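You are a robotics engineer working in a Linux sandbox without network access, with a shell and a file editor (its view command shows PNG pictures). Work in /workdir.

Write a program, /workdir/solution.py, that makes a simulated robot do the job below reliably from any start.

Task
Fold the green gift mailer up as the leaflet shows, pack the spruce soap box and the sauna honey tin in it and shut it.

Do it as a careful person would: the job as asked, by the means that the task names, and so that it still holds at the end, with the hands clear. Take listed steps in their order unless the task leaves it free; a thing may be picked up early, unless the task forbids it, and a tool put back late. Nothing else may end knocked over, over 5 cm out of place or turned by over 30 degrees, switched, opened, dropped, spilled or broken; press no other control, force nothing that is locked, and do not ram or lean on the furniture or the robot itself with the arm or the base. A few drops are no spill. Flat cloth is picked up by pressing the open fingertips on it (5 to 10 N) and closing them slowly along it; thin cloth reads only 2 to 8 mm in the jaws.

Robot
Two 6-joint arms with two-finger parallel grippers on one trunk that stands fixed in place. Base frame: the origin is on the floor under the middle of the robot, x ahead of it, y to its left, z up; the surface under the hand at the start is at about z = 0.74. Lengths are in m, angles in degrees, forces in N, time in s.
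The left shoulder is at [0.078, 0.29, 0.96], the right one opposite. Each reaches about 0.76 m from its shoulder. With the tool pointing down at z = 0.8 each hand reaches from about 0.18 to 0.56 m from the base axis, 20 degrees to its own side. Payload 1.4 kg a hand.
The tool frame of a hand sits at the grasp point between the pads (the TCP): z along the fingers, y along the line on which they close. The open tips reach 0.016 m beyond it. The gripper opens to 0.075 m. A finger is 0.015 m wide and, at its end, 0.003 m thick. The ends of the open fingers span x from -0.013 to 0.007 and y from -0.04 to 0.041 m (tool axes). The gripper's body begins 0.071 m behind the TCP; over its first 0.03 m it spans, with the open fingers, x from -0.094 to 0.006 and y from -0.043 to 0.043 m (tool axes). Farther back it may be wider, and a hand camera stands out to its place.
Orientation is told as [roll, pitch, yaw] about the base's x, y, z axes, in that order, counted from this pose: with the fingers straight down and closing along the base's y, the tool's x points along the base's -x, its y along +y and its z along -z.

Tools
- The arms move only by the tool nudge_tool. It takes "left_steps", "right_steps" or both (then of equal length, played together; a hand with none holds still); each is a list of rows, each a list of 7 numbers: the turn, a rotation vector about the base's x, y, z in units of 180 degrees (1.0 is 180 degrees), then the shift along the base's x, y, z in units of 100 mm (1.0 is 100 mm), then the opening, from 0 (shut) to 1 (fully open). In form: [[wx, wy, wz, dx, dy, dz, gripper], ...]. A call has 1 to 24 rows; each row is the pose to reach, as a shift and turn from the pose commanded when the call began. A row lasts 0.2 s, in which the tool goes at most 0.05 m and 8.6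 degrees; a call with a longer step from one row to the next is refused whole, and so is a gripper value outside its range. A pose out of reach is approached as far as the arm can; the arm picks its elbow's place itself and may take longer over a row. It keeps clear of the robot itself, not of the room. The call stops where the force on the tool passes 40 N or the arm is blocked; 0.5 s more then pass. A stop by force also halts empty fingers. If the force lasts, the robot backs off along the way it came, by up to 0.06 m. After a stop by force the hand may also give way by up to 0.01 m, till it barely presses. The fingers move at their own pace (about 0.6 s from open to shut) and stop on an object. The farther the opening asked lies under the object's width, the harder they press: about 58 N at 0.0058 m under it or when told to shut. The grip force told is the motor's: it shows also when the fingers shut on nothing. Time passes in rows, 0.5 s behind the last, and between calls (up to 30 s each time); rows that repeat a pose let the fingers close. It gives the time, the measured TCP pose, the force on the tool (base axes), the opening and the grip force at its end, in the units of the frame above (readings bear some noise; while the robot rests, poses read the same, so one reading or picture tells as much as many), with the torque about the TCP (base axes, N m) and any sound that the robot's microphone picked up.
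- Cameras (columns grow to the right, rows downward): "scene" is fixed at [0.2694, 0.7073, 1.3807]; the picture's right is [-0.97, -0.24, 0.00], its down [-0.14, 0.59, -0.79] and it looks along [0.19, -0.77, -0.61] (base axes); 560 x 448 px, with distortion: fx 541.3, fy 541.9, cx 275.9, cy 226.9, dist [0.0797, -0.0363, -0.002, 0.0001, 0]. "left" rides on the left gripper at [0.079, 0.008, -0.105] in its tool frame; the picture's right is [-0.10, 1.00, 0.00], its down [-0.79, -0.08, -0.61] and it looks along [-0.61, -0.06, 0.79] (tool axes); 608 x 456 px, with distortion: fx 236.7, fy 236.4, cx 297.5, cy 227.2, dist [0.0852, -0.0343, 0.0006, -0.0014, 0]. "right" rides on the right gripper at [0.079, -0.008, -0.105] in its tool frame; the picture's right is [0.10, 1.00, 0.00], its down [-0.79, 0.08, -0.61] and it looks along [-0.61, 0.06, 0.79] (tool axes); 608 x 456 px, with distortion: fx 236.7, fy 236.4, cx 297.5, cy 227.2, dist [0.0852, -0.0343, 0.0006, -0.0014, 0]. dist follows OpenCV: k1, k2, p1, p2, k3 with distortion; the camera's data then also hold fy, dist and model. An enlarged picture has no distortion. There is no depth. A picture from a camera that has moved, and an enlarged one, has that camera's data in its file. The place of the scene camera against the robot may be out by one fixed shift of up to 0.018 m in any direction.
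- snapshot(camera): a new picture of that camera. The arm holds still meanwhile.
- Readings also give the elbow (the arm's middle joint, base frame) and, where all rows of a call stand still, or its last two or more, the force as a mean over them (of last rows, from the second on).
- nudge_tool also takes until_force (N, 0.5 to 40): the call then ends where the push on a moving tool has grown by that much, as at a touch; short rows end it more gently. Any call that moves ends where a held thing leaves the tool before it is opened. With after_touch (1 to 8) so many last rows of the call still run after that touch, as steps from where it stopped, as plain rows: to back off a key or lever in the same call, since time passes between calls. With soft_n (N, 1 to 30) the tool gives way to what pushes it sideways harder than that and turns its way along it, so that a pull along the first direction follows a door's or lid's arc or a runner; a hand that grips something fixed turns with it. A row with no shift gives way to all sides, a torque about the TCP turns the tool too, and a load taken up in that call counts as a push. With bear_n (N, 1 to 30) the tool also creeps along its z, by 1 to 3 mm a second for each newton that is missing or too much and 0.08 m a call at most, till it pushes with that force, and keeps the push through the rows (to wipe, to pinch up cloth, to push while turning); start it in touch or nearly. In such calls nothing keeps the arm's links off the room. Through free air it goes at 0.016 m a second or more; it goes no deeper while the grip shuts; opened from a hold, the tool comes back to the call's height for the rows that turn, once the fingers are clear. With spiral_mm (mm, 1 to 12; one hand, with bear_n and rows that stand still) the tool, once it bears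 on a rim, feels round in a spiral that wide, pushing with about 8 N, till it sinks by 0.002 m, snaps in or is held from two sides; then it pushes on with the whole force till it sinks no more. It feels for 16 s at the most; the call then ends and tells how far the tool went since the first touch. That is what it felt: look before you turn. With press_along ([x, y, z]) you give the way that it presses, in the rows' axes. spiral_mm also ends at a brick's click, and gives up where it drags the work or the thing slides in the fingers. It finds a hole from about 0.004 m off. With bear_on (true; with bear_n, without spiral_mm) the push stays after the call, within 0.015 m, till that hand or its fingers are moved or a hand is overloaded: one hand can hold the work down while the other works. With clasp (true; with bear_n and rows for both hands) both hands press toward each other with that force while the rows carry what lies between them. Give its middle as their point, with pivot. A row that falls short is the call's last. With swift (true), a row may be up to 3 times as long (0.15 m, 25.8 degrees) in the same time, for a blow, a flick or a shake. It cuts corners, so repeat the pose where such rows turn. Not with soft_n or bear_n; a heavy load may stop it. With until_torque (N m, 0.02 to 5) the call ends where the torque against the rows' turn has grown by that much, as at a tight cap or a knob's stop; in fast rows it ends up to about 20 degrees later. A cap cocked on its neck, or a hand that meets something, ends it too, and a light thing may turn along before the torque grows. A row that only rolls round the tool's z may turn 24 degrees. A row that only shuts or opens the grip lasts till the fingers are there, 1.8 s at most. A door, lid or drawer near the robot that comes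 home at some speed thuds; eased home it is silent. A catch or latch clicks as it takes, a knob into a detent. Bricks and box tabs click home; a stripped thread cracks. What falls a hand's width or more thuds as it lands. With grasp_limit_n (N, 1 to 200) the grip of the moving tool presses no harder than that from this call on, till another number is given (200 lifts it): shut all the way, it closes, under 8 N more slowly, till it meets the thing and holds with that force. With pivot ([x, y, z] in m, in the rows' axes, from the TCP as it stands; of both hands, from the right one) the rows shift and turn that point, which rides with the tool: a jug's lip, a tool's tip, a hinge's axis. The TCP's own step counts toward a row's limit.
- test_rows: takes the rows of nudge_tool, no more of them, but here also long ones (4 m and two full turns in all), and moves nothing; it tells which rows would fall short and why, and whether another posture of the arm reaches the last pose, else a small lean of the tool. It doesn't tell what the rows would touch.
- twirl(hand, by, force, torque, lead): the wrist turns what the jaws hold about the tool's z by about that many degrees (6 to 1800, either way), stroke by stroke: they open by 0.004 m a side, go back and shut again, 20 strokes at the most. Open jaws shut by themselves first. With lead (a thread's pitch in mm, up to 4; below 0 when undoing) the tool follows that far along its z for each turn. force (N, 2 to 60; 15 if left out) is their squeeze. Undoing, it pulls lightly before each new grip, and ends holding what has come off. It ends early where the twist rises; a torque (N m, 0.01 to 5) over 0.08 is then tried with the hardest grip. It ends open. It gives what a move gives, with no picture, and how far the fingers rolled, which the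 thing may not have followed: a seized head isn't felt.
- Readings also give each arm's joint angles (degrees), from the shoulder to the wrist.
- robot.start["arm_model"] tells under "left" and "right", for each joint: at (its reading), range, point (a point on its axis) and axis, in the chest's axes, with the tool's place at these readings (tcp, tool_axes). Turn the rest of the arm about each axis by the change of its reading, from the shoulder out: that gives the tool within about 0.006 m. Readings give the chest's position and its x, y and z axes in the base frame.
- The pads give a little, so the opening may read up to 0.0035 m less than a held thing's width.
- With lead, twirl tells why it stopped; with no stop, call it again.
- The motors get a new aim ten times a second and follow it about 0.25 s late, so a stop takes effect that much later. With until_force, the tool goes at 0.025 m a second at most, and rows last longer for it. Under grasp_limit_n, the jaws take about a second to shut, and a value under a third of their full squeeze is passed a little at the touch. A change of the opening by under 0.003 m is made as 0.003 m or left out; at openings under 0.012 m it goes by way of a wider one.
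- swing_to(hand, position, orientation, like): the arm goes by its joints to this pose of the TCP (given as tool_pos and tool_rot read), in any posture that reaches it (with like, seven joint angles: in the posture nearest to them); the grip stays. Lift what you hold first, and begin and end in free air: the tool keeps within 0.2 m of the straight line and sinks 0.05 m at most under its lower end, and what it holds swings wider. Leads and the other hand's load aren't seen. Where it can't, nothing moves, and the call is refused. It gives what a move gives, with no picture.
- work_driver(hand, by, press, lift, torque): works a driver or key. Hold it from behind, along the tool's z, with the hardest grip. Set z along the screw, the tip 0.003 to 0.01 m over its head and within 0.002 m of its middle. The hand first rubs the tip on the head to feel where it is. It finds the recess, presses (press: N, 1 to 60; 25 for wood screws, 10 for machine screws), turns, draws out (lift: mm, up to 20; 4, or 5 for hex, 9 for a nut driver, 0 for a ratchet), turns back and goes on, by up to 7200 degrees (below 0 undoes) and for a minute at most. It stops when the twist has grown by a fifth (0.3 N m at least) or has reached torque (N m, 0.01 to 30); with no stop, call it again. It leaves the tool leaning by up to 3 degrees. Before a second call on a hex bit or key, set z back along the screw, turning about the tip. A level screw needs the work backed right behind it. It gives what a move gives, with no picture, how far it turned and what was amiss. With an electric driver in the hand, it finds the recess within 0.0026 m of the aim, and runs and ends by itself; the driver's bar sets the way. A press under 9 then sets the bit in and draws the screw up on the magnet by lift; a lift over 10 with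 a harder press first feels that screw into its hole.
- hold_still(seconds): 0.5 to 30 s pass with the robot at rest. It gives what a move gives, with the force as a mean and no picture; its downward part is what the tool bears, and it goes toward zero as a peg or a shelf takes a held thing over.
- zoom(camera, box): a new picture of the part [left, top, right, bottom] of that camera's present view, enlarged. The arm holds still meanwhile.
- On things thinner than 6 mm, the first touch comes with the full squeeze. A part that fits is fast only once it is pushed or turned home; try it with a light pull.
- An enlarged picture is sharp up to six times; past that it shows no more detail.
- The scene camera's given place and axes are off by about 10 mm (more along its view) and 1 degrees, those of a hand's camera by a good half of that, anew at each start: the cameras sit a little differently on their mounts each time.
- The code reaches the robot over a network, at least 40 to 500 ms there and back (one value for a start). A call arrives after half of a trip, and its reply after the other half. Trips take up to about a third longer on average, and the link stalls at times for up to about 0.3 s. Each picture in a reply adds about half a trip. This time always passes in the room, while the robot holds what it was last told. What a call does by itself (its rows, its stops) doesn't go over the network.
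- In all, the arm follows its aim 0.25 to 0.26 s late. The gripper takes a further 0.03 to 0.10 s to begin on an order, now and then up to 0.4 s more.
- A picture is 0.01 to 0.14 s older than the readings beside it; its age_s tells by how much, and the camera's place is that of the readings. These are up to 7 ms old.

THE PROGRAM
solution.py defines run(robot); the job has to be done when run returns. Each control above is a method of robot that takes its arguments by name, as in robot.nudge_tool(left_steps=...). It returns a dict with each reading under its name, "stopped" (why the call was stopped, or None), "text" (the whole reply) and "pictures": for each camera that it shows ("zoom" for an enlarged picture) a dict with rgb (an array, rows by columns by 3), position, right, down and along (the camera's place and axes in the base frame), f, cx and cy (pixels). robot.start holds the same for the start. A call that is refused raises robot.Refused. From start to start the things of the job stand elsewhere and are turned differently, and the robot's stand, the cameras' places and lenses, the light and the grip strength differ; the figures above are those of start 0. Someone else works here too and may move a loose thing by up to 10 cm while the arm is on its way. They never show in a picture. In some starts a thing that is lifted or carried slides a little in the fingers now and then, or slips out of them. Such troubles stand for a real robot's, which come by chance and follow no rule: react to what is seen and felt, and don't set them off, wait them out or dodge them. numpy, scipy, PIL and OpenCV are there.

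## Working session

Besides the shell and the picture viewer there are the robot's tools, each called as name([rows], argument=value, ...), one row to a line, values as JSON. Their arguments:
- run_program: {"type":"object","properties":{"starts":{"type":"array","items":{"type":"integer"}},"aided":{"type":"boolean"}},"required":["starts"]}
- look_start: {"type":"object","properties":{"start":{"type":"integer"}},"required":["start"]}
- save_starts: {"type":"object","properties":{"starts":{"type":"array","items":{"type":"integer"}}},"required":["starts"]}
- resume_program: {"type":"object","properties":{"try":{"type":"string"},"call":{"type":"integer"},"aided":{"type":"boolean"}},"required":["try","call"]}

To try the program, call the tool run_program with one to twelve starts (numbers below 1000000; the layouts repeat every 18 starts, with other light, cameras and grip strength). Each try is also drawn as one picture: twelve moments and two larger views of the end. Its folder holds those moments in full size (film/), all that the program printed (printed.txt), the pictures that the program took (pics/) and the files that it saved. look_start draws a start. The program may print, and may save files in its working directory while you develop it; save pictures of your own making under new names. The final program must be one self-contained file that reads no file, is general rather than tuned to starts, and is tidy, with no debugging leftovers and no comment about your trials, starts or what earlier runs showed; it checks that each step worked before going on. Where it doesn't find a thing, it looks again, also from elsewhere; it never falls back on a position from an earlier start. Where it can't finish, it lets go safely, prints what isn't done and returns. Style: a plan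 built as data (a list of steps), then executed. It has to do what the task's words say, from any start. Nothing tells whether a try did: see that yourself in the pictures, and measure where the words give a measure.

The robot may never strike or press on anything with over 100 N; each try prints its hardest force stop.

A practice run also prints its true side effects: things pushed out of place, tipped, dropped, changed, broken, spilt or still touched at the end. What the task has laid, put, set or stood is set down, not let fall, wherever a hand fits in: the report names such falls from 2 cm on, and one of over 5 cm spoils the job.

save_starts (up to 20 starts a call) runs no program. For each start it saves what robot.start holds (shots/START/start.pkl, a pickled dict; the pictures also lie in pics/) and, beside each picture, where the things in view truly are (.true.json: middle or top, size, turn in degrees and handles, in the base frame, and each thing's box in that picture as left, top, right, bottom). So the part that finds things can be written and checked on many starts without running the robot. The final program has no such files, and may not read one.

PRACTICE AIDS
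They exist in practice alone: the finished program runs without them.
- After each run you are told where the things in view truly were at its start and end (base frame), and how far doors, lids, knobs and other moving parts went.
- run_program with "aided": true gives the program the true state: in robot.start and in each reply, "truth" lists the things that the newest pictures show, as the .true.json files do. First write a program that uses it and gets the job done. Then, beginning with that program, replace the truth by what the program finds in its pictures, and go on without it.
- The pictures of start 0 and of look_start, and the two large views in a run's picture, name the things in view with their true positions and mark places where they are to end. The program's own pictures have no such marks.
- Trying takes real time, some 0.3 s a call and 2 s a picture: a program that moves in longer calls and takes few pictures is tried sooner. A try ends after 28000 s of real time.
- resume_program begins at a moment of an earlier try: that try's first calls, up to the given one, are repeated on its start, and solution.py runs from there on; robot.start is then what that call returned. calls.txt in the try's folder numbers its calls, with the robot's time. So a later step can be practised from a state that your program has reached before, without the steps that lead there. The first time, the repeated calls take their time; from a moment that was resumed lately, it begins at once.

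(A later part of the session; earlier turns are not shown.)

```bash
cd /workdir/dev; ls; ls src; wc -l src/*; cat go.sh last.sh res.sh; cat src/a_geo.py src/b_rig.py
```

```text
chk.py
dry.py
e1.py
e2.py
e3.py
e4.py
e5.py
e6.py
e7.py
e8.py
e9.py
f1.py
g1.py
g2.py
gfit.py
gfit0.py
gfit1.py
gfit2.py
gfit3.py
go.sh
guard.pkl
guard2.pkl
guard_x.npy
guard_x0.npy
guard_x1.npy
kfit.py
kin.py
last.sh
lib0.py
lib1.py
mont.py
pnp.pkl
res.sh
s1.py
s2.py
s3.py
s4.py
src
t.py
top.py
v1.py
v2.py
v3.py
v4.py
v5.py
vlib.py
x0.py
x1.py
a_geo.py
b_rig.py
c_see.py
d_track.py
  179 src/a_geo.py
  131 src/b_rig.py
  138 src/c_see.py
  157 src/d_track.py
  605 total
cat src/a_geo.py src/b_rig.py src/c_see.py src/d_track.py x0.py "$@" > ../solution.py; python3 -m py_compile ../solution.py
cd /workdir; p=$(ls -d runs/* | tail -1 | sed 's/_start.*//'); date
for d in ${p}_*; do rm -f L; ln -s $d L; echo $d; tail -8 $d/printed.txt | cut -c1-300; cut -c1-240 $d/log.txt | tail -n ${1:-200}; done
# sh res.sh rundir stage : append checkpoint to solution.py
python3 - "$@" <<'P'
import sys,base64,re
d='/workdir/runs/'+sys.argv[1]; n=int(re.search(rf'== ckpt {sys.argv[2]} call (\d+)',open(d+'/log.txt').read())[1])
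open('/workdir/solution.py','a').write(f"\nCK=({sys.argv[2]!r},{n},{base64.b64encode(open(f'{d}/ck_{sys.argv[2]}.pkl','rb').read())!r})\n"); print(sys.argv[1],'call',n)
P
import cv2
import numpy as np
from scipy.optimize import least_squares
from scipy.spatial.transform import Rotation

# Lengths are in mm, angles in degrees and forces in N. The mailer's own axes are
# U (from the front wall to the lid), V (to its left) and UP, from the middle of its base.
U, V, UP = np.eye(3)
LEFT, RIGHT = 1, -1
NAME = {LEFT: 'left', RIGHT: 'right'}


def vec(*a):
    return np.array(a, float)


def unit(v):
    return np.asarray(v, float) / np.linalg.norm(v)


def sin(a):
    return np.sin(np.radians(a))


def cos(a):
    return np.cos(np.radians(a))


def heading(a):
    return vec(cos(a), sin(a), 0)


def turn(axis, angle=1.0):
    """Rotation matrix about an axis."""
    return cv2.Rodrigues(np.radians(np.asarray(axis, float) * angle))[0]


def turn_of(R):
    """Rotation vector of a matrix, in degrees."""
    return Rotation.from_matrix(R).as_rotvec(degrees=True)


def attitude(camera, *leans):
    """Tool axes: fingers down and the camera toward a heading, then leant by (heading, angle) pairs."""
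    x = heading(camera)
    R = np.column_stack([x, np.cross(-UP, x), -UP])
    for toward, angle in leans:
        R = turn(heading(toward + 90), angle) @ R
    return R


class Frame:
    """A rigid placement."""

    def __init__(self, R=np.eye(3), t=np.zeros(3)):
        self.R, self.t = np.asarray(R, float), np.asarray(t, float)

    def __call__(self, p):
        return np.asarray(p, float) @ self.R.T + self.t

    def __matmul__(self, other):
        return Frame(self.R @ other.R, self(other.t))

    @property
    def inv(self):
        return Frame(self.R.T, -self.R.T @ self.t)

    @property
    def yaw(self):
        return np.degrees(np.arctan2(self.R[1, 0], self.R[0, 0]))


def on_table(x, y, yaw, z=740.0):
    return Frame(turn(UP, yaw), vec(x, y, z))


# ---------------------------------------------------------------- the arms
SHOULDER = {LEFT: vec(60, 300, 960), RIGHT: vec(60, -300, 960)}
UPPER_ARM, FOREARM, WRIST, TOOL, TOOL_SIDE, ELBOW_ZERO = 264.0, 252.2, 73.9, 166.4, 43.7, 13.76
JOINT_LOW, JOINT_HIGH = vec(-148, -88, 25, -88, 2, -118), vec(173, 118, 175, 88, 178, 118)
SAG = vec(0, 0.1, 0.06, 0.7, 1.9, 0.8)                      # degrees per N m that the readings miss
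DRAG = vec(0.05, 0.22, 0.17, 0.7, 0.62, 0.85)               # degrees by which friction holds a joint back
GIVE = SAG + np.degrees(1 / vec(280, 300, 250, 35, 13, 8))  # degrees per N m in all


def joints(hand, tool):
    """Joint angles that give a tool frame, or None."""
    x, _, z = tool.R.T
    w = tool.t - TOOL * z - TOOL_SIDE * x - SHOULDER[hand]
    swing = np.degrees(np.arctan2(w[1], w[0]))
    out, across = heading(swing), heading(swing + 90)
    pitch = np.degrees(np.arctan2(z @ out, z[2])) % 360
    r, h = np.hypot(w[0], w[1]) - 20 - WRIST * sin(pitch), w[2] - WRIST * cos(pitch)
    c = (r * r + h * h - UPPER_ARM ** 2 - FOREARM ** 2) / (2 * UPPER_ARM * FOREARM)
    if abs(c) > 1:
        return None
    bend = np.degrees(np.arccos(c))
    q2 = np.degrees(np.arctan2(r, h) - np.arctan2(FOREARM * sin(bend), UPPER_ARM + FOREARM * c))
    x0 = out * cos(pitch) - UP * sin(pitch)
    roll = np.degrees(np.arctan2(x @ np.cross(z, x0), x @ x0))
    side = np.degrees(np.arcsin(np.clip(z @ across, -1, 1)))
    return vec(-hand * swing, q2, bend + ELBOW_ZERO, pitch - q2 - bend - ELBOW_ZERO, 90 + hand * side, -hand * roll)


def arm_at(hand, q):
    """Tool frame, and a point on and the axis of each joint."""
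    out, across = heading(-hand * q[0]), heading(90 - hand * q[0])

    def way(a):
        return out * sin(a) + UP * cos(a)

    pitch, side = q[1] + q[2] + q[3], hand * (q[4] - 90)
    p2 = SHOULDER[hand] + 20 * out
    p3 = p2 + UPPER_ARM * way(q[1])
    p4 = p3 + FOREARM * way(q[1] + q[2] - ELBOW_ZERO)
    w = p4 + WRIST * way(pitch)
    z, x0 = way(pitch) * cos(side) + across * sin(side), way(pitch + 90)
    x = x0 * cos(q[5]) - hand * np.cross(z, x0) * sin(q[5])
    tool = Frame(np.column_stack([x, np.cross(z, x), z]), w + TOOL * z + TOOL_SIDE * x)
    points = np.array([SHOULDER[hand], p2, p3, p4, w, w])
    return tool, points, np.array([-hand * UP, across, across, across, -hand * x0, -hand * z])


def joint_room(hand, tool):
    q = joints(hand, tool)
    return -99.0 if q is None else min((q - JOINT_LOW).min(), (JOINT_HIGH - q).min())


def loaded(hand, tool, at, force):
    """The command that makes the soft arm push with a force at a point while the tool stays where it is."""
    q = joints(hand, tool)
    if q is None:
        return tool
    _, points, axes = arm_at(hand, q)
    return arm_at(hand, q + GIVE * (np.cross(axes, at - points) @ force) / 1000)[0]


# ---------------------------------------------------------------- the mailer
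CARD = 3.0


def blank():
    """Panels of the flat blank: name -> (parent, point on the crease, way from the crease, outline)."""
    def box(u0, u1, v):
        return [(u0, -v), (u1, -v), (u1, v), (u0, v)]

    corner = [(252 + 20 * sin(a), 52.5 + 20 * cos(a)) for a in (0, 22.5, 45, 67.5, 90)]
    tuck = [(219, 72.5), *corner, *[(u, -v) for u, v in corner[::-1]], (219, -72.5)]
    notch = [(-114 + 10 * sin(a), 10 * cos(a)) for a in range(0, 181, 45)]
    panels = {'base': (None, None, None, box(-54, 54, 88)),
              'front': ('base', (-54, 0), -U, [(-114, -85), (-54, -85), (-54, 85), (-114, 85), *notch]),
              'back': ('base', (54, 0), U, box(54, 114.7, 85)),
              'lid': ('back', (114.7, 0), U, box(114.7, 219, 77.5)),
              'tuck': ('lid', (219, 0), U, tuck)}
    ear = [(112, 85), (110.5, 109), (97, 135), (61.5, 135), (57, 130), (56, 85)]
    wing = [(116, 77.5), (118, 90), (124, 101), (134, 111), (146, 121), (159, 130), (192, 130), (210, 77.5)]
    inner = [(48, 156), (48, 214.5), (36, 214.5), (36, 218.5), (19, 218.5), (19, 214.5)]
    for s, side in NAME.items():
        for name, parent, v, outline in (
                ('front ear', 'front', 85, [(-u, v) for u, v in ear]), ('back ear', 'back', 85, ear),
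                ('wing', 'lid', 77.5, wing),
                ('outer', 'base', 88.2, [(-54.5, 88.2), (54.5, 88.2), (54.5, 149.3), (-54.5, 149.3)]),
                ('top', side + ' outer', 149.3, [(-50.5, 149.3), (50.5, 149.3), (50.5, 156), (-50.5, 156)]),
                ('inner', side + ' top', 156, inner + [(-u, v) for u, v in inner[::-1]])):
            panels[f'{side} {name}'] = (parent, (0, s * v), s * V, [(u, s * v) for u, v in outline])
    return panels


PANELS = blank()


def folded(angles):
    """Where each panel has gone from its place in the flat blank, for these crease angles."""
    frames = {'base': Frame()}
    for name, (parent, point, way, _) in PANELS.items():
        if parent:
            R, p = turn(np.cross(way, UP), angles.get(name, 0.0)), vec(*point, CARD / 2)
            frames[name] = frames[parent] @ Frame(R, p - R @ p)
    return frames


# ---------------------------------------------------------------- moving
class Trouble(Exception):
    """A step did not go as it should."""


class Pose:
    """A fingertip at a point, with tool axes R. With finger (a direction) it is the pad on that side,
    else the middle between the pads; push is the force that it is to bring to bear."""

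    def __init__(self, point, R, opening=0.0, finger=None, push=None, corner=0.0):
        self.point, self.R, self.opening, self.finger = np.asarray(point, float), R, opening, finger
        self.push, self.corner = push, corner

    def but(self, shift=(0, 0, 0), **changes):
        other = Pose(self.point + shift, self.R, self.opening, self.finger, self.push, self.corner)
        other.__dict__.update(changes)
        return other

    @property
    def tip(self):
        side = 0 if self.finger is None else np.sign(self.R[:, 1] @ self.finger)
        return vec(self.corner, side * self.opening / 2, 16)

    @property
    def tool(self):
        return Frame(self.R, self.point - self.R @ self.tip)


class Arms:
    """Moves the hands through poses that are given in the axes of self.work."""

    def __init__(self, robot):
        self.robot, self.reading = robot, robot.start
        self.work = Frame()
        self.aim = {h: self.read(h) for h in NAME}
        self.opening = {h: min(75.0, self.width(h)) for h in NAME}
        self.pose, self.adrift = {}, set()
        self.lead = {h: np.zeros(6) for h in NAME}

    def read(self, hand):
        R = Rotation.from_euler('xyz', self.reading[NAME[hand] + '_tool_rot'], degrees=True).as_matrix()
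        return Frame(R @ np.diag([-1.0, 1, -1]), 1000 * np.array(self.reading[NAME[hand] + '_tool_pos']))

    def width(self, hand):
        return 1000 * self.reading[NAME[hand] + '_grip_width']

    def grip(self, hand):
        return self.reading[NAME[hand] + '_grip_force']

    def force(self, hand):
        return self.work.R.T @ self.reading[NAME[hand] + '_ft_force']

    def as_read(self, hand, tool):
        return tool

    def as_true(self, hand, tool):
        return tool

    def tool(self, hand):
        """Where the tool is, in the work's axes."""
        return self.work.inv @ self.as_true(hand, self.read(hand))

    def tip(self, hand):
        return self.tool(hand)(self.pose[hand].tip)

    def command(self, hand, pose, before):
        """What to ask of the arm, coming from the command before, so that it gets to a pose."""
        tool = self.as_read(hand, self.work @ pose.tool)
        if pose.push is not None:
            tool = loaded(hand, tool, tool(pose.tip), self.work.R @ pose.push)
        q, q_before = joints(hand, tool), joints(hand, before)
        if q is None or q_before is None:
            return tool
        self.lead[hand] = np.clip(2 * self.lead[hand] + q - q_before, -DRAG, DRAG)
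        return arm_at(hand, q + self.lead[hand])[0]

    def move(self, paths, step=40.0, swing=8.0, **options):
        """Plays {hand: poses} together; tells whether they were played to their end."""
        paths = {h: p if isinstance(p, list) else [p] for h, p in paths.items()}
        now = {h: (self.aim[h], self.opening[h]) for h in paths}
        rows = {h: [] for h in paths}
        for i in range(max(map(len, paths.values()))):
            poses = {h: p[min(i, len(p) - 1)] for h, p in paths.items()}
            goal = {h: (self.command(h, p, now[h][0]), p.opening) for h, p in poses.items()}
            legs = {h: (goal[h][0].t - now[h][0].t, turn_of(goal[h][0].R @ now[h][0].R.T)) for h in paths}
            count = max(1, *(int(np.ceil(max(np.linalg.norm(d) / step, np.linalg.norm(w) / swing)))
                             for d, w in legs.values()))
            for h, (d, w) in legs.items():
                tool, opening = now[h]
                rows[h] += [(Frame(turn(w, k) @ tool.R, tool.t + k * d), opening + k * (goal[h][1] - opening))
                            for k in np.arange(1, count + 1) / count]
            now = goal
        self.pose.update(poses)
        return all(self.play({h: r[i:i + 24] for h, r in rows.items()}, options)
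                   for i in range(0, len(rows[h]), 24))

    def play(self, rows, options):
        steps = {NAME[h] + '_steps': [[*map(float, turn_of(tool.R @ self.aim[h].R.T) / 180),
                                       *map(float, (tool.t - self.aim[h].t) / 100),
                                       float(np.clip(opening / 75, 0, 1))] for tool, opening in r]
                 for h, r in rows.items()}
        self.reading = self.robot.nudge_tool(**steps, **options)
        cut = bool(self.reading['stopped']) or any('reach' in key for key in self.reading)
        for h, r in rows.items():
            self.aim[h], self.opening[h] = self.read(h) if cut else r[-1][0], r[-1][1]
        if cut:
            self.adrift.update(rows)
        return not cut

    def go(self, hand, *poses, **options):
        return self.move({hand: list(poses)}, **options)

    def here(self, hand):
        tool = self.work.inv @ self.as_true(hand, self.aim[hand])
        return Pose(tool(vec(0, 0, 16)), tool.R, self.opening[hand])

    def travel(self, hand, pose, height):
        """Up to a height, across, and down to a pose."""
        way = [p.but(UP * max(0, height - p.point[2]), push=None) for p in (self.here(hand), pose)]
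        if hand in self.adrift and self.go(hand, *way):
            self.aim[hand] = arm_at(hand, joints(hand, self.read(hand)) + self.lead[hand])[0]
            self.adrift.discard(hand)
            way = []
        return self.go(hand, *way, pose)


def polar(hinge, way, angle, radius):
    """The point at a radius on a flap that lay along way from its hinge and has turned up by an angle."""
    return np.asarray(hinge, float) + radius * (way * cos(angle) + UP * sin(angle))
```

```bash
cd /workdir/dev; cat src/x0.py src/x1.py src/e7.py 2>/dev/null || cat x0.py x1.py e7.py
```

```text
import builtins,pickle
from PIL import Image
np.set_printoptions(precision=1,suppress=True,linewidth=200)
def print(*a):
    with open('log.txt','a') as f: builtins.print(*a,file=f)
TN={'front wall':'front','back wall':'back','lid':'lid','tuck flap':'tuck'}
for _s in ('left','right'):
    for _a,_b in (('front ear','front ear'),('back ear','back ear'),('outer wall','outer'),('wall top','top'),('inner wall','inner'),('lid wing','wing')): TN[f'{_s} {_a}']=f'{_s} {_b}'
def ab(k): return k[0].upper() if ' ' not in k else ''.join(w[0] for w in k.split())
def thing(r,n): return next((t for t in r.get('truth',[]) if t['name']==n),None)
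def ff(a): return ','.join(f'{x:.0f}' for x in a)
class Dev:
    def truth(s): return getattr(s,'tr',s.reading)
    def true_angles(s): return {TN[t['name'][18:]]:t['now'] for t in s.truth().get('truth',[]) if 'now' in t}
    def true_frame(s):
        m=thing(s.truth(),'green gift mailer')
        return m and on_table(m['centre'][0]*1000,m['centre'][1]*1000,m['yaw']+90)
    def play(s,rows,options):
        ok=super().play(rows,options); s.tr=s.reading
        if not ok: print('   !',str(s.reading['stopped'])[:90],[str(v)[:110] for k,v in s.reading.items() if 'reach' in k])
        if not ok and getattr(s,'strict',0): raise Trouble('cut')
        return ok
    def picture(s,hand):
        r=s.robot; s.tr=r.snapshot(camera=NAME[hand]); p=s.tr['pictures'][NAME[hand]]; s.nl=getattr(s,'nl',0)+1
        pickle.dump((hand,p,s.reading,s.tr.get('truth'),{k:getattr(s,k) for k in('state','doubt','rest','mount_errors','angles')}),open(f'look{s.nl:02d}.pkl','wb'))
        class R: snapshot=staticmethod(lambda camera:s.tr)
        s.robot=R
        try: return super().picture(hand)
        finally: s.robot=r
    def look(s,hand,moved=3.,**k):
        w=s.work; a=s.tool(hand)(TIP); ok=super().look(hand,moved,**k)
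        if not ok or s.share<.75 or k or np.linalg.norm(s.tool(hand)(TIP)-a)>5: print(f'   look{s.nl} {NAME[hand][0]} {s.share:.2f} d{ff(s.tool(hand)(TIP)-a)}',*[f"{ab(n.replace('_',' '))}={s.angles.get(n.replace('_',' '),0):.0f}" for n in k],'|',s.st())
        m=s.true_frame()
        if m: s.ref=m
        return ok
    def st(s):
        o=' '.join(f'{ab(k)}={v:.0f}' for k,v in sorted(s.true_angles().items()) if abs(v)>1.5); m=thing(s.truth(),'green gift mailer')
        if m:
            w=getattr(s,'ref',s.work); d=w.inv(np.array(m['centre'])*1000)-[0,0,1]; y=(m['yaw']+90-w.yaw+180)%360-180
            if np.abs(d).max()>1.6 or abs(y)>1.2 or m['tilt']>1: o+=f" M{ff(d)} y{y:.0f} t{m['tilt']}"
        return o
    def pr(s,tag,*hands):
        print(tag,*[f"{NAME[h][0]} {ff(s.tip(h))} e{ff(s.tip(h)-s.pose[h].point)} F{ff(s.force(h))} g{s.width(h):.0f}/{s.grip(h):.1f}" for h in hands],'|',s.st())
    def scene(s):
        s.tr=s.robot.snapshot(camera='scene'); s.sc=s.tr['pictures']['scene']; return s.sc
    def shot(s,name,at=(0,0,30),size=400,cam='scene'):
        if cam=='scene':
            c=s.sc if hasattr(s,'sc') else s.scene(); d=s.work(at)/1000-c['position']; z=d@c['along']; u=c['cx']+c['f']*(d@c['right'])/z; v=c['cy']+c['f']*(d@c['down'])/z
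            w=min(280,c['f']*size/2000/z); h=w*0.8; u=np.clip(u,w,560-w); v=np.clip(v,h,448-h)
            s.tr=s.robot.zoom(camera='scene',box=[int(u-w),int(v-h),int(u+w),int(v+h)]); p=s.tr['pictures']['zoom']
        else: s.tr=s.robot.snapshot(camera=cam); p=s.tr['pictures'][cam]
        Image.fromarray(p['rgb']).save(name+'.png'); pickle.dump((p,s.reading,s.tr.get('truth')),open(name+'.pkl','wb'))
    def ckpt(s,name):
        pickle.dump({k:v for k,v in s.__dict__.items() if k not in('robot','tr','sc')}|{'reading':{k:v for k,v in s.reading.items() if k!='pictures'}},open(f'ck_{name}.pkl','wb')) if 'dry' not in s.reading else 0
        print(f'== ckpt {name} call {getattr(s.robot,"n",0)} t={s.reading["clock"]}')
class Count:
    def __init__(s,r,n=0): s.r=r; s.n=n; s.start=r.start; s.Refused=r.Refused; s.m=getattr(r,'m',None)
    def __getattr__(s,k):
        def f(**a): s.n+=1; return getattr(s.r,k)(**a)
        return f
class _P(pickle.Pickler):
    def reducer_override(s,o):
        if type(o).__name__ in('Frame','Pose','View'): return dict,([('__c',type(o).__name__),*o.__dict__.items()],)
        return NotImplemented
pickle.dump=lambda o,f:_P(f).dump(o)
def revive(o):
    if isinstance(o,dict):
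        d={k:revive(v) for k,v in o.items() if k!='__c'}
        if '__c' not in o: return d
        x=object.__new__(globals()[o['__c']]); x.__dict__=d; return x
    return type(o)(map(revive,o)) if isinstance(o,(list,tuple)) else o
def stages(cls,robot,todo):
    ck=globals().get('CK'); names=[f.__name__ for f in todo]
    if ck and 'dry' not in robot.start:
        import base64; b=object.__new__(cls); b.__dict__=revive(pickle.loads(base64.b64decode(ck[2]))); b.robot=Count(robot,ck[1]); todo=todo[names.index(ck[0])+1:]
    else: b=cls(Count(robot))
    try:
        for f in todo: f(b); b.ckpt(f.__name__)
    except Trouble as e: print('TROUBLE',e); b.shot('trouble')
L,R=LEFT,RIGHT
class X(Dev,Tracker):
    def need(s,ok,why):
        if not ok and 'dry' not in s.reading: raise Trouble(why)
    def hold(s,h,P,A,F=22,hi=100,g=0,**loose):
        low=min((A@vec(x,y*(g/2+3),0))[2] for x in(-8,7) for y in(-1,1)); p=Pose(np.array(P)-low*UP,A,g)
        s.travel(h,p.but(20*UP),hi); s.look(h,2,**loose); f=F*0.7; s.go(h,p,p.but(push=-f*UP),step=8)
        for _ in range(3):
            if abs(s.force(h)[2]-F)<4 or 'dry' in s.reading: break
            f+=0.7*(F-s.force(h)[2]); s.go(h,p.but(push=-f*UP))
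        s.pr('hold',h)
    def catch(s,h,E,way,A,load,hi=80,g=40,corner=0):
        p=Pose(E+way*6,A,g,way,corner=corner); s.travel(h,p.but(18*UP),hi); s.look(h,2); s.scene()
        s.go(h,p.but(-1*UP),step=8); f=load+2; z=-3.
        for k in range(5):
            s.go(h,p.but(z*UP-way*6,push=-way*f),step=8)
            if s.grip(h)>load*0.45 and s.force(h)[2]>2: break
            f+=np.clip(load*1.1-2*s.grip(h),0,3); z-=np.clip((6-s.force(h)[2])/3,-1,2)
        s.pr(f'push{k} {f:.1f} {z:.1f}',h)
        return p,f
def begin(b):
    if 'dry' not in b.reading: b.state[22:]=(330,-130,0)
    b.look(R,200); b.look(L,.5)
    b.move({h:Pose(b.work.inv((300,260*h,900)),attitude(140*h),70) for h in NAME}); b.look(R,.5); b.look(L,.5)
def first(b):
    b.touch=('front','back')
    b.hold(R,(82,-25,3),attitude(-110,(-80,32)),25)
    A=attitude(90,(180,12)); p,f=b.catch(L,vec(-114,56,0),-U,A,6); H=vec(54,56,0); b.expect=None
    b.go(L,*[p.but(point=polar(H,-U,a,168),push=(U*cos(a)-UP*sin(a))*(f-2)+1.5*vec(sin(a),0,cos(a))) for a in (1,2,4,8,16,24,32,40,46,52)]); b.pr('arc',L)
    b.need(b.grip(L)>1,'slipped')
    b.go(L,*[p.but(point=polar(H,-U,a,r)) for a,r in [(48,160),(40,163),(30,168),(20,178)]],Pose((-122,56,30),A,66,-U)); b.pr('down',L)
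def second(b):
    A=attitude(90,(180,12),(90,8)); H=vec(54,56,0); p=Pose(H,A,66,-U)
    for a in (25,40,55,72):
        b.go(L,p.but(point=polar(H,-U,a,168)+A[:,2]*22,push=U*3,opening=66 if a<50 else 40)); b.pr(f'a{a}',L)
    b.need(b.grip(L)>.4,'not hooked')
    p=b.pose[L].but(push=None); b.go(L,*[p.but(opening=g) for g in (30,20,10,0,0)]); b.pr('pinch',L)
    b.need(b.width(L)>.8,'no pinch')
    q=b.pose[R].but(push=None); b.go(R,q.but((0,-15,30)),q.but((0,-150,100)))
    b.go(L,*[Pose(polar(H,-U,a,108)+UP*36,attitude(90,(180,t),(90,8))) for a,t in [(50,8),(25,4),(10,0),(0,0)]]); b.pr('low',L)
    b.shot('a2'); b.angles.update(front=90,back=30); b.need(b.look(R,10,front=10,back=15,lid=5),'lost')
def att(s,c,*le): return attitude(s*c,*[(s*a,t) for a,t in le])
def lift(b,h,d):
    b.go(h,b.pose[h].but(push=None),b.pose[h].but(d,push=None))
def nrm(way,a): return way*cos(a+90)+UP*sin(a+90)
def crush(b,h,p,H,way,r):
    f=8
    for a in (150,156,160,163,166,169):
        b.go(h,p.but(point=polar(H,way,a,r)-2*nrm(way,a),push=f*(nrm(way,a)-UP)/2),step=6); b.pr(f'c{a}',h); f+=4 if b.force(h)[2]>24 else 7
        if b.force(h)[2]>33.5 or b.tip(h)[2]<17: break
def park(b,h): b.travel(h,Pose((-10,170*h,135),att(h,130,(90,20)),b.opening[h]),125)
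def over(b):
    b.touch=('front','back','tuck','lid'); b.strict=1
    b.hold(R,(24,-105,3),attitude(180,(180,8)),23,hi=100,g=60); b.scene()
    H=vec(-54,60,1.5); p=Pose(polar(H,-U,85,50),attitude(90,(90,12)),30,-U)
    b.go(L,b.pose[L].but(opening=25)); b.go(L,p)
    b.go(L,*[p.but(point=polar(H,-U,a,50),push=3*nrm(-U,a)) for a in (95,110,125,140)]); b.pr('over',L)
    crush(b,L,p,H,-U,52)
    b.go(L,*[p.but(point=polar(H,-U,a,50)) for a in (150,130,110,90)],p.but(point=polar(H,-U,80,50),opening=50),p.but(point=polar(H,-U,80,50)+UP*45,opening=50)); b.pr('off',L)
    b.angles.update({'front':84,'left front ear':-35,'right front ear':-35})
def back(b):
    lift(b,R,(0,-10,110))
    b.hold(L,(-10,179,3),attitude(88,(88,35)),23,hi=100,g=60,front=10,back=10)
    H=vec(54,-30,1.5); B0=b.angles['back']; b.expect={'front':80}
    def P(B,r,t=0,deep=0,k=1):
        A=attitude(-184,(-125,28*k),(0,t)); return Pose(polar(H,U,B,r)+A[:,2]*deep-V*20*k,A,0,corner=7)
    b.go(R,P(B0,200).but((0,-60,30)),P(B0,236),P(B0,238,0,26)); b.look(R,2,back=5,lid=5); b.scene(); B0=b.angles['back']
    b.go(R,P(B0,236,0,26),P(B0,218,0,22),P(B0+12,218,0,22)); b.pr('hook',R)
    b.go(R,P(60,218,0,22),P(75,195,10),P(90,195,17),P(105,180,20),P(120,150,15,0,.7),P(130,100,5,0,.3),P(135,70,0,0,.1),P(138,50,0,0,0)); b.pr('138',R)
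    crush(b,R,P(138,50,0,0,0).but(corner=0),H,U,52); b.shot('a1')
    b.go(R,*[P(*a) for a in((150,52,0,0,0),(135,70,0,0,.1),(125,110,5,0,.3),(115,170,15,0,.7),(100,190,20),(85,195,20),(70,200,15),(68,245,10))]); b.pr('ret',R); b.shot('a2')
    b.angles.update({'back':80,'left back ear':-35,'right back ear':-35}); del b.expect
    b.go(R,P(68,245,10).but((0,-170,0)),Pose((40,-220,170),att(R,160,(90,20)),0)); park(b,R)
    lift(b,L,(0,30,100))
def brace(b,h,**k):
    b.hold(h,(0,30*h,3),att(h,90,(90,20)),23,hi=100,g=50,**k)
def ear(b,s,w):
    def P(E,k,z=10):
        A=att(s,255-25*k,(90,25),(180,10*k)) if w<0 else att(s,215,(90,33+2*k),(180,24+8*k))
        r,z=(40,10) if w<0 else (33+5*k,26)
        return Pose(vec(w*(56-r*sin(E)),s*(85+r*cos(E)),z),A,0)
    n=f"{NAME[s]} {'front' if w<0 else 'back'} ear"; b.touch=(n,)
    p=P(-35,0).but(w*U*(27+7*w)+s*V*(3+3*w)); o=p
    b.travel(s,o.but(-o.R[:,2]*70),110); b.look(s,2,front=5,back=5,**{n:10}); b.scene(); b.go(s,p); b.pr('at',s)
    b.expect={**b.angles,n:140}
    b.go(s,*[P(E,max(0,E/130)).but(push=2*vec(-w*cos(E),-s*sin(E),0)) for E in(-35,-10,15,40,65,90,110,125)]); b.pr('E',s)
    b.expect={**b.angles,n:100}; q=P(25,.2); b.go(s,*[P(E,E/130) for E in(100,75,50,25)],q.but(s*V*15),q.but(s*V*15-q.R[:,2]*90)); b.pr('out',s); b.angles[n]=60; del b.expect
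def earsL(b):
    brace(b,R,front=10,back=10,lid=5); ear(b,L,-1); ear(b,L,1)
def earsR(b):
    park(b,L); lift(b,R,(0,-10,110)); park(b,R)
    brace(b,L); ear(b,R,-1); ear(b,R,1); b.shot('a5')
def wallpt(s,O,psi,r,u=0,off=0):
    n=s*V; k=polar((u,s*88.2,1.5),n,O,61.1); k=polar(k,n,(O+psi)/2,6.7); return polar(polar(k,n,psi,r),n,psi-90,off)
def side1(b,s=L):
    n=s*V; N=NAME[s]; b.touch=(N+' inner',N+' outer',N+' top')
    park(b,-s); park(b,s)
    b.hold(-s,(0,-s*47,3),att(-s,90,(87,27)),23,hi=100,g=0)
    A=att(s,180,(90,12),(180,0)); H=vec(0,s*152,1.5); b.expect=dict(b.angles); psi=0
    b.travel(s,Pose((0,s*232,30),A,40,n),100)
    for i in range(4):
        if i: b.look(s,2,**{N+' top':15,N+' outer':2}); b.scene(); psi=b.angles[N+' top']+b.angles.get(N+' outer',0)
        else: b.look(s,2); b.scene()
        a1=35 if psi<6 else 70 if psi<14 else 105
        lever(b,s,H,n,62.5,A,psi,a1,6 if psi<6 else 4); b.angles[N+' top']=max(psi,a1*.4-4)
        if a1>100: break
def lever(b,h,H,way,rad,A,a0,a1,load):
    E=polar(H,way,a0,rad); off=A[:,2]*min(22,E[2]+1.5)/-A[2,2]; p=Pose(E+off,A,40,way); z=UP*(-1.5 if E[2]<15 else 0)
    b.go(h,p.but(way*10+UP*15),p.but(way*8)); b.go(h,p.but(z+way*6),p.but(z,push=-way*load),step=8); b.pr('catch',h)
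    arc=[a for a in a0+vec(2,4,8,14,22,30,40,50,60,70,80,90) if a<a1-3]+[a1]
    for k in range(0,len(arc),4):
        b.go(h,*[p.but(point=polar(H,way,a,rad)+off,push=-way*max(2.5,load*cos(a))+UP*1.5*cos(a)) for a in arc[k:k+4]]); b.pr(f'a{arc[k:k+4][-1]:.0f}',h)
    b.go(h,*[p.but(point=polar(H,way,a,rad)+off) for a in np.linspace(a1,a1*.4,4)[1:]],p.but(point=polar(H,way,a1*.35,rad)+off+way*18)); b.pr('back',h)
def roll(b,s=L):
    n=s*V
    def P(O,psi,g,t,r=48,u=-15):
        return Pose(wallpt(s,O,psi,r,u,1.5)+n*np.interp(psi,[150,200],[3,0]),att(s,180,(90,t),(180,21)),g,-n)
    p=P(0,40,75,12).but(n*14); b.go(s,p.but(UP*45+n*10),p.but(UP*20+n*8),p); b.pr('at',s)
    for a in [(5,60,75,12),(15,95,75,12),(40,130,75,12),(62,160,75,10),(75,190,75,8),(82,210,62,4),(86,230,46,0),(90,250,26,0)]:
        b.go(s,P(*a).but(push=2*nrm(n,a[1]))); b.pr(f'r{a[1]}',s)
    q=Pose((-15,s*85,16),att(s,180,(180,21)),0); b.go(s,q.but(opening=14),q,q); b.pr('squeeze',s); print([(k,v) for k,v in b.reading.items() if 'sound' in k or 'heard' in k])
    b.go(s,q.but(opening=35)); b.pr('open',s); b.go(s,q.but(UP*90,opening=35)); b.pr('up',s); b.shot('a7')
def run(robot): stages(X,robot,[begin,first,second,over,back,earsL,earsR,side1,roll])
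```

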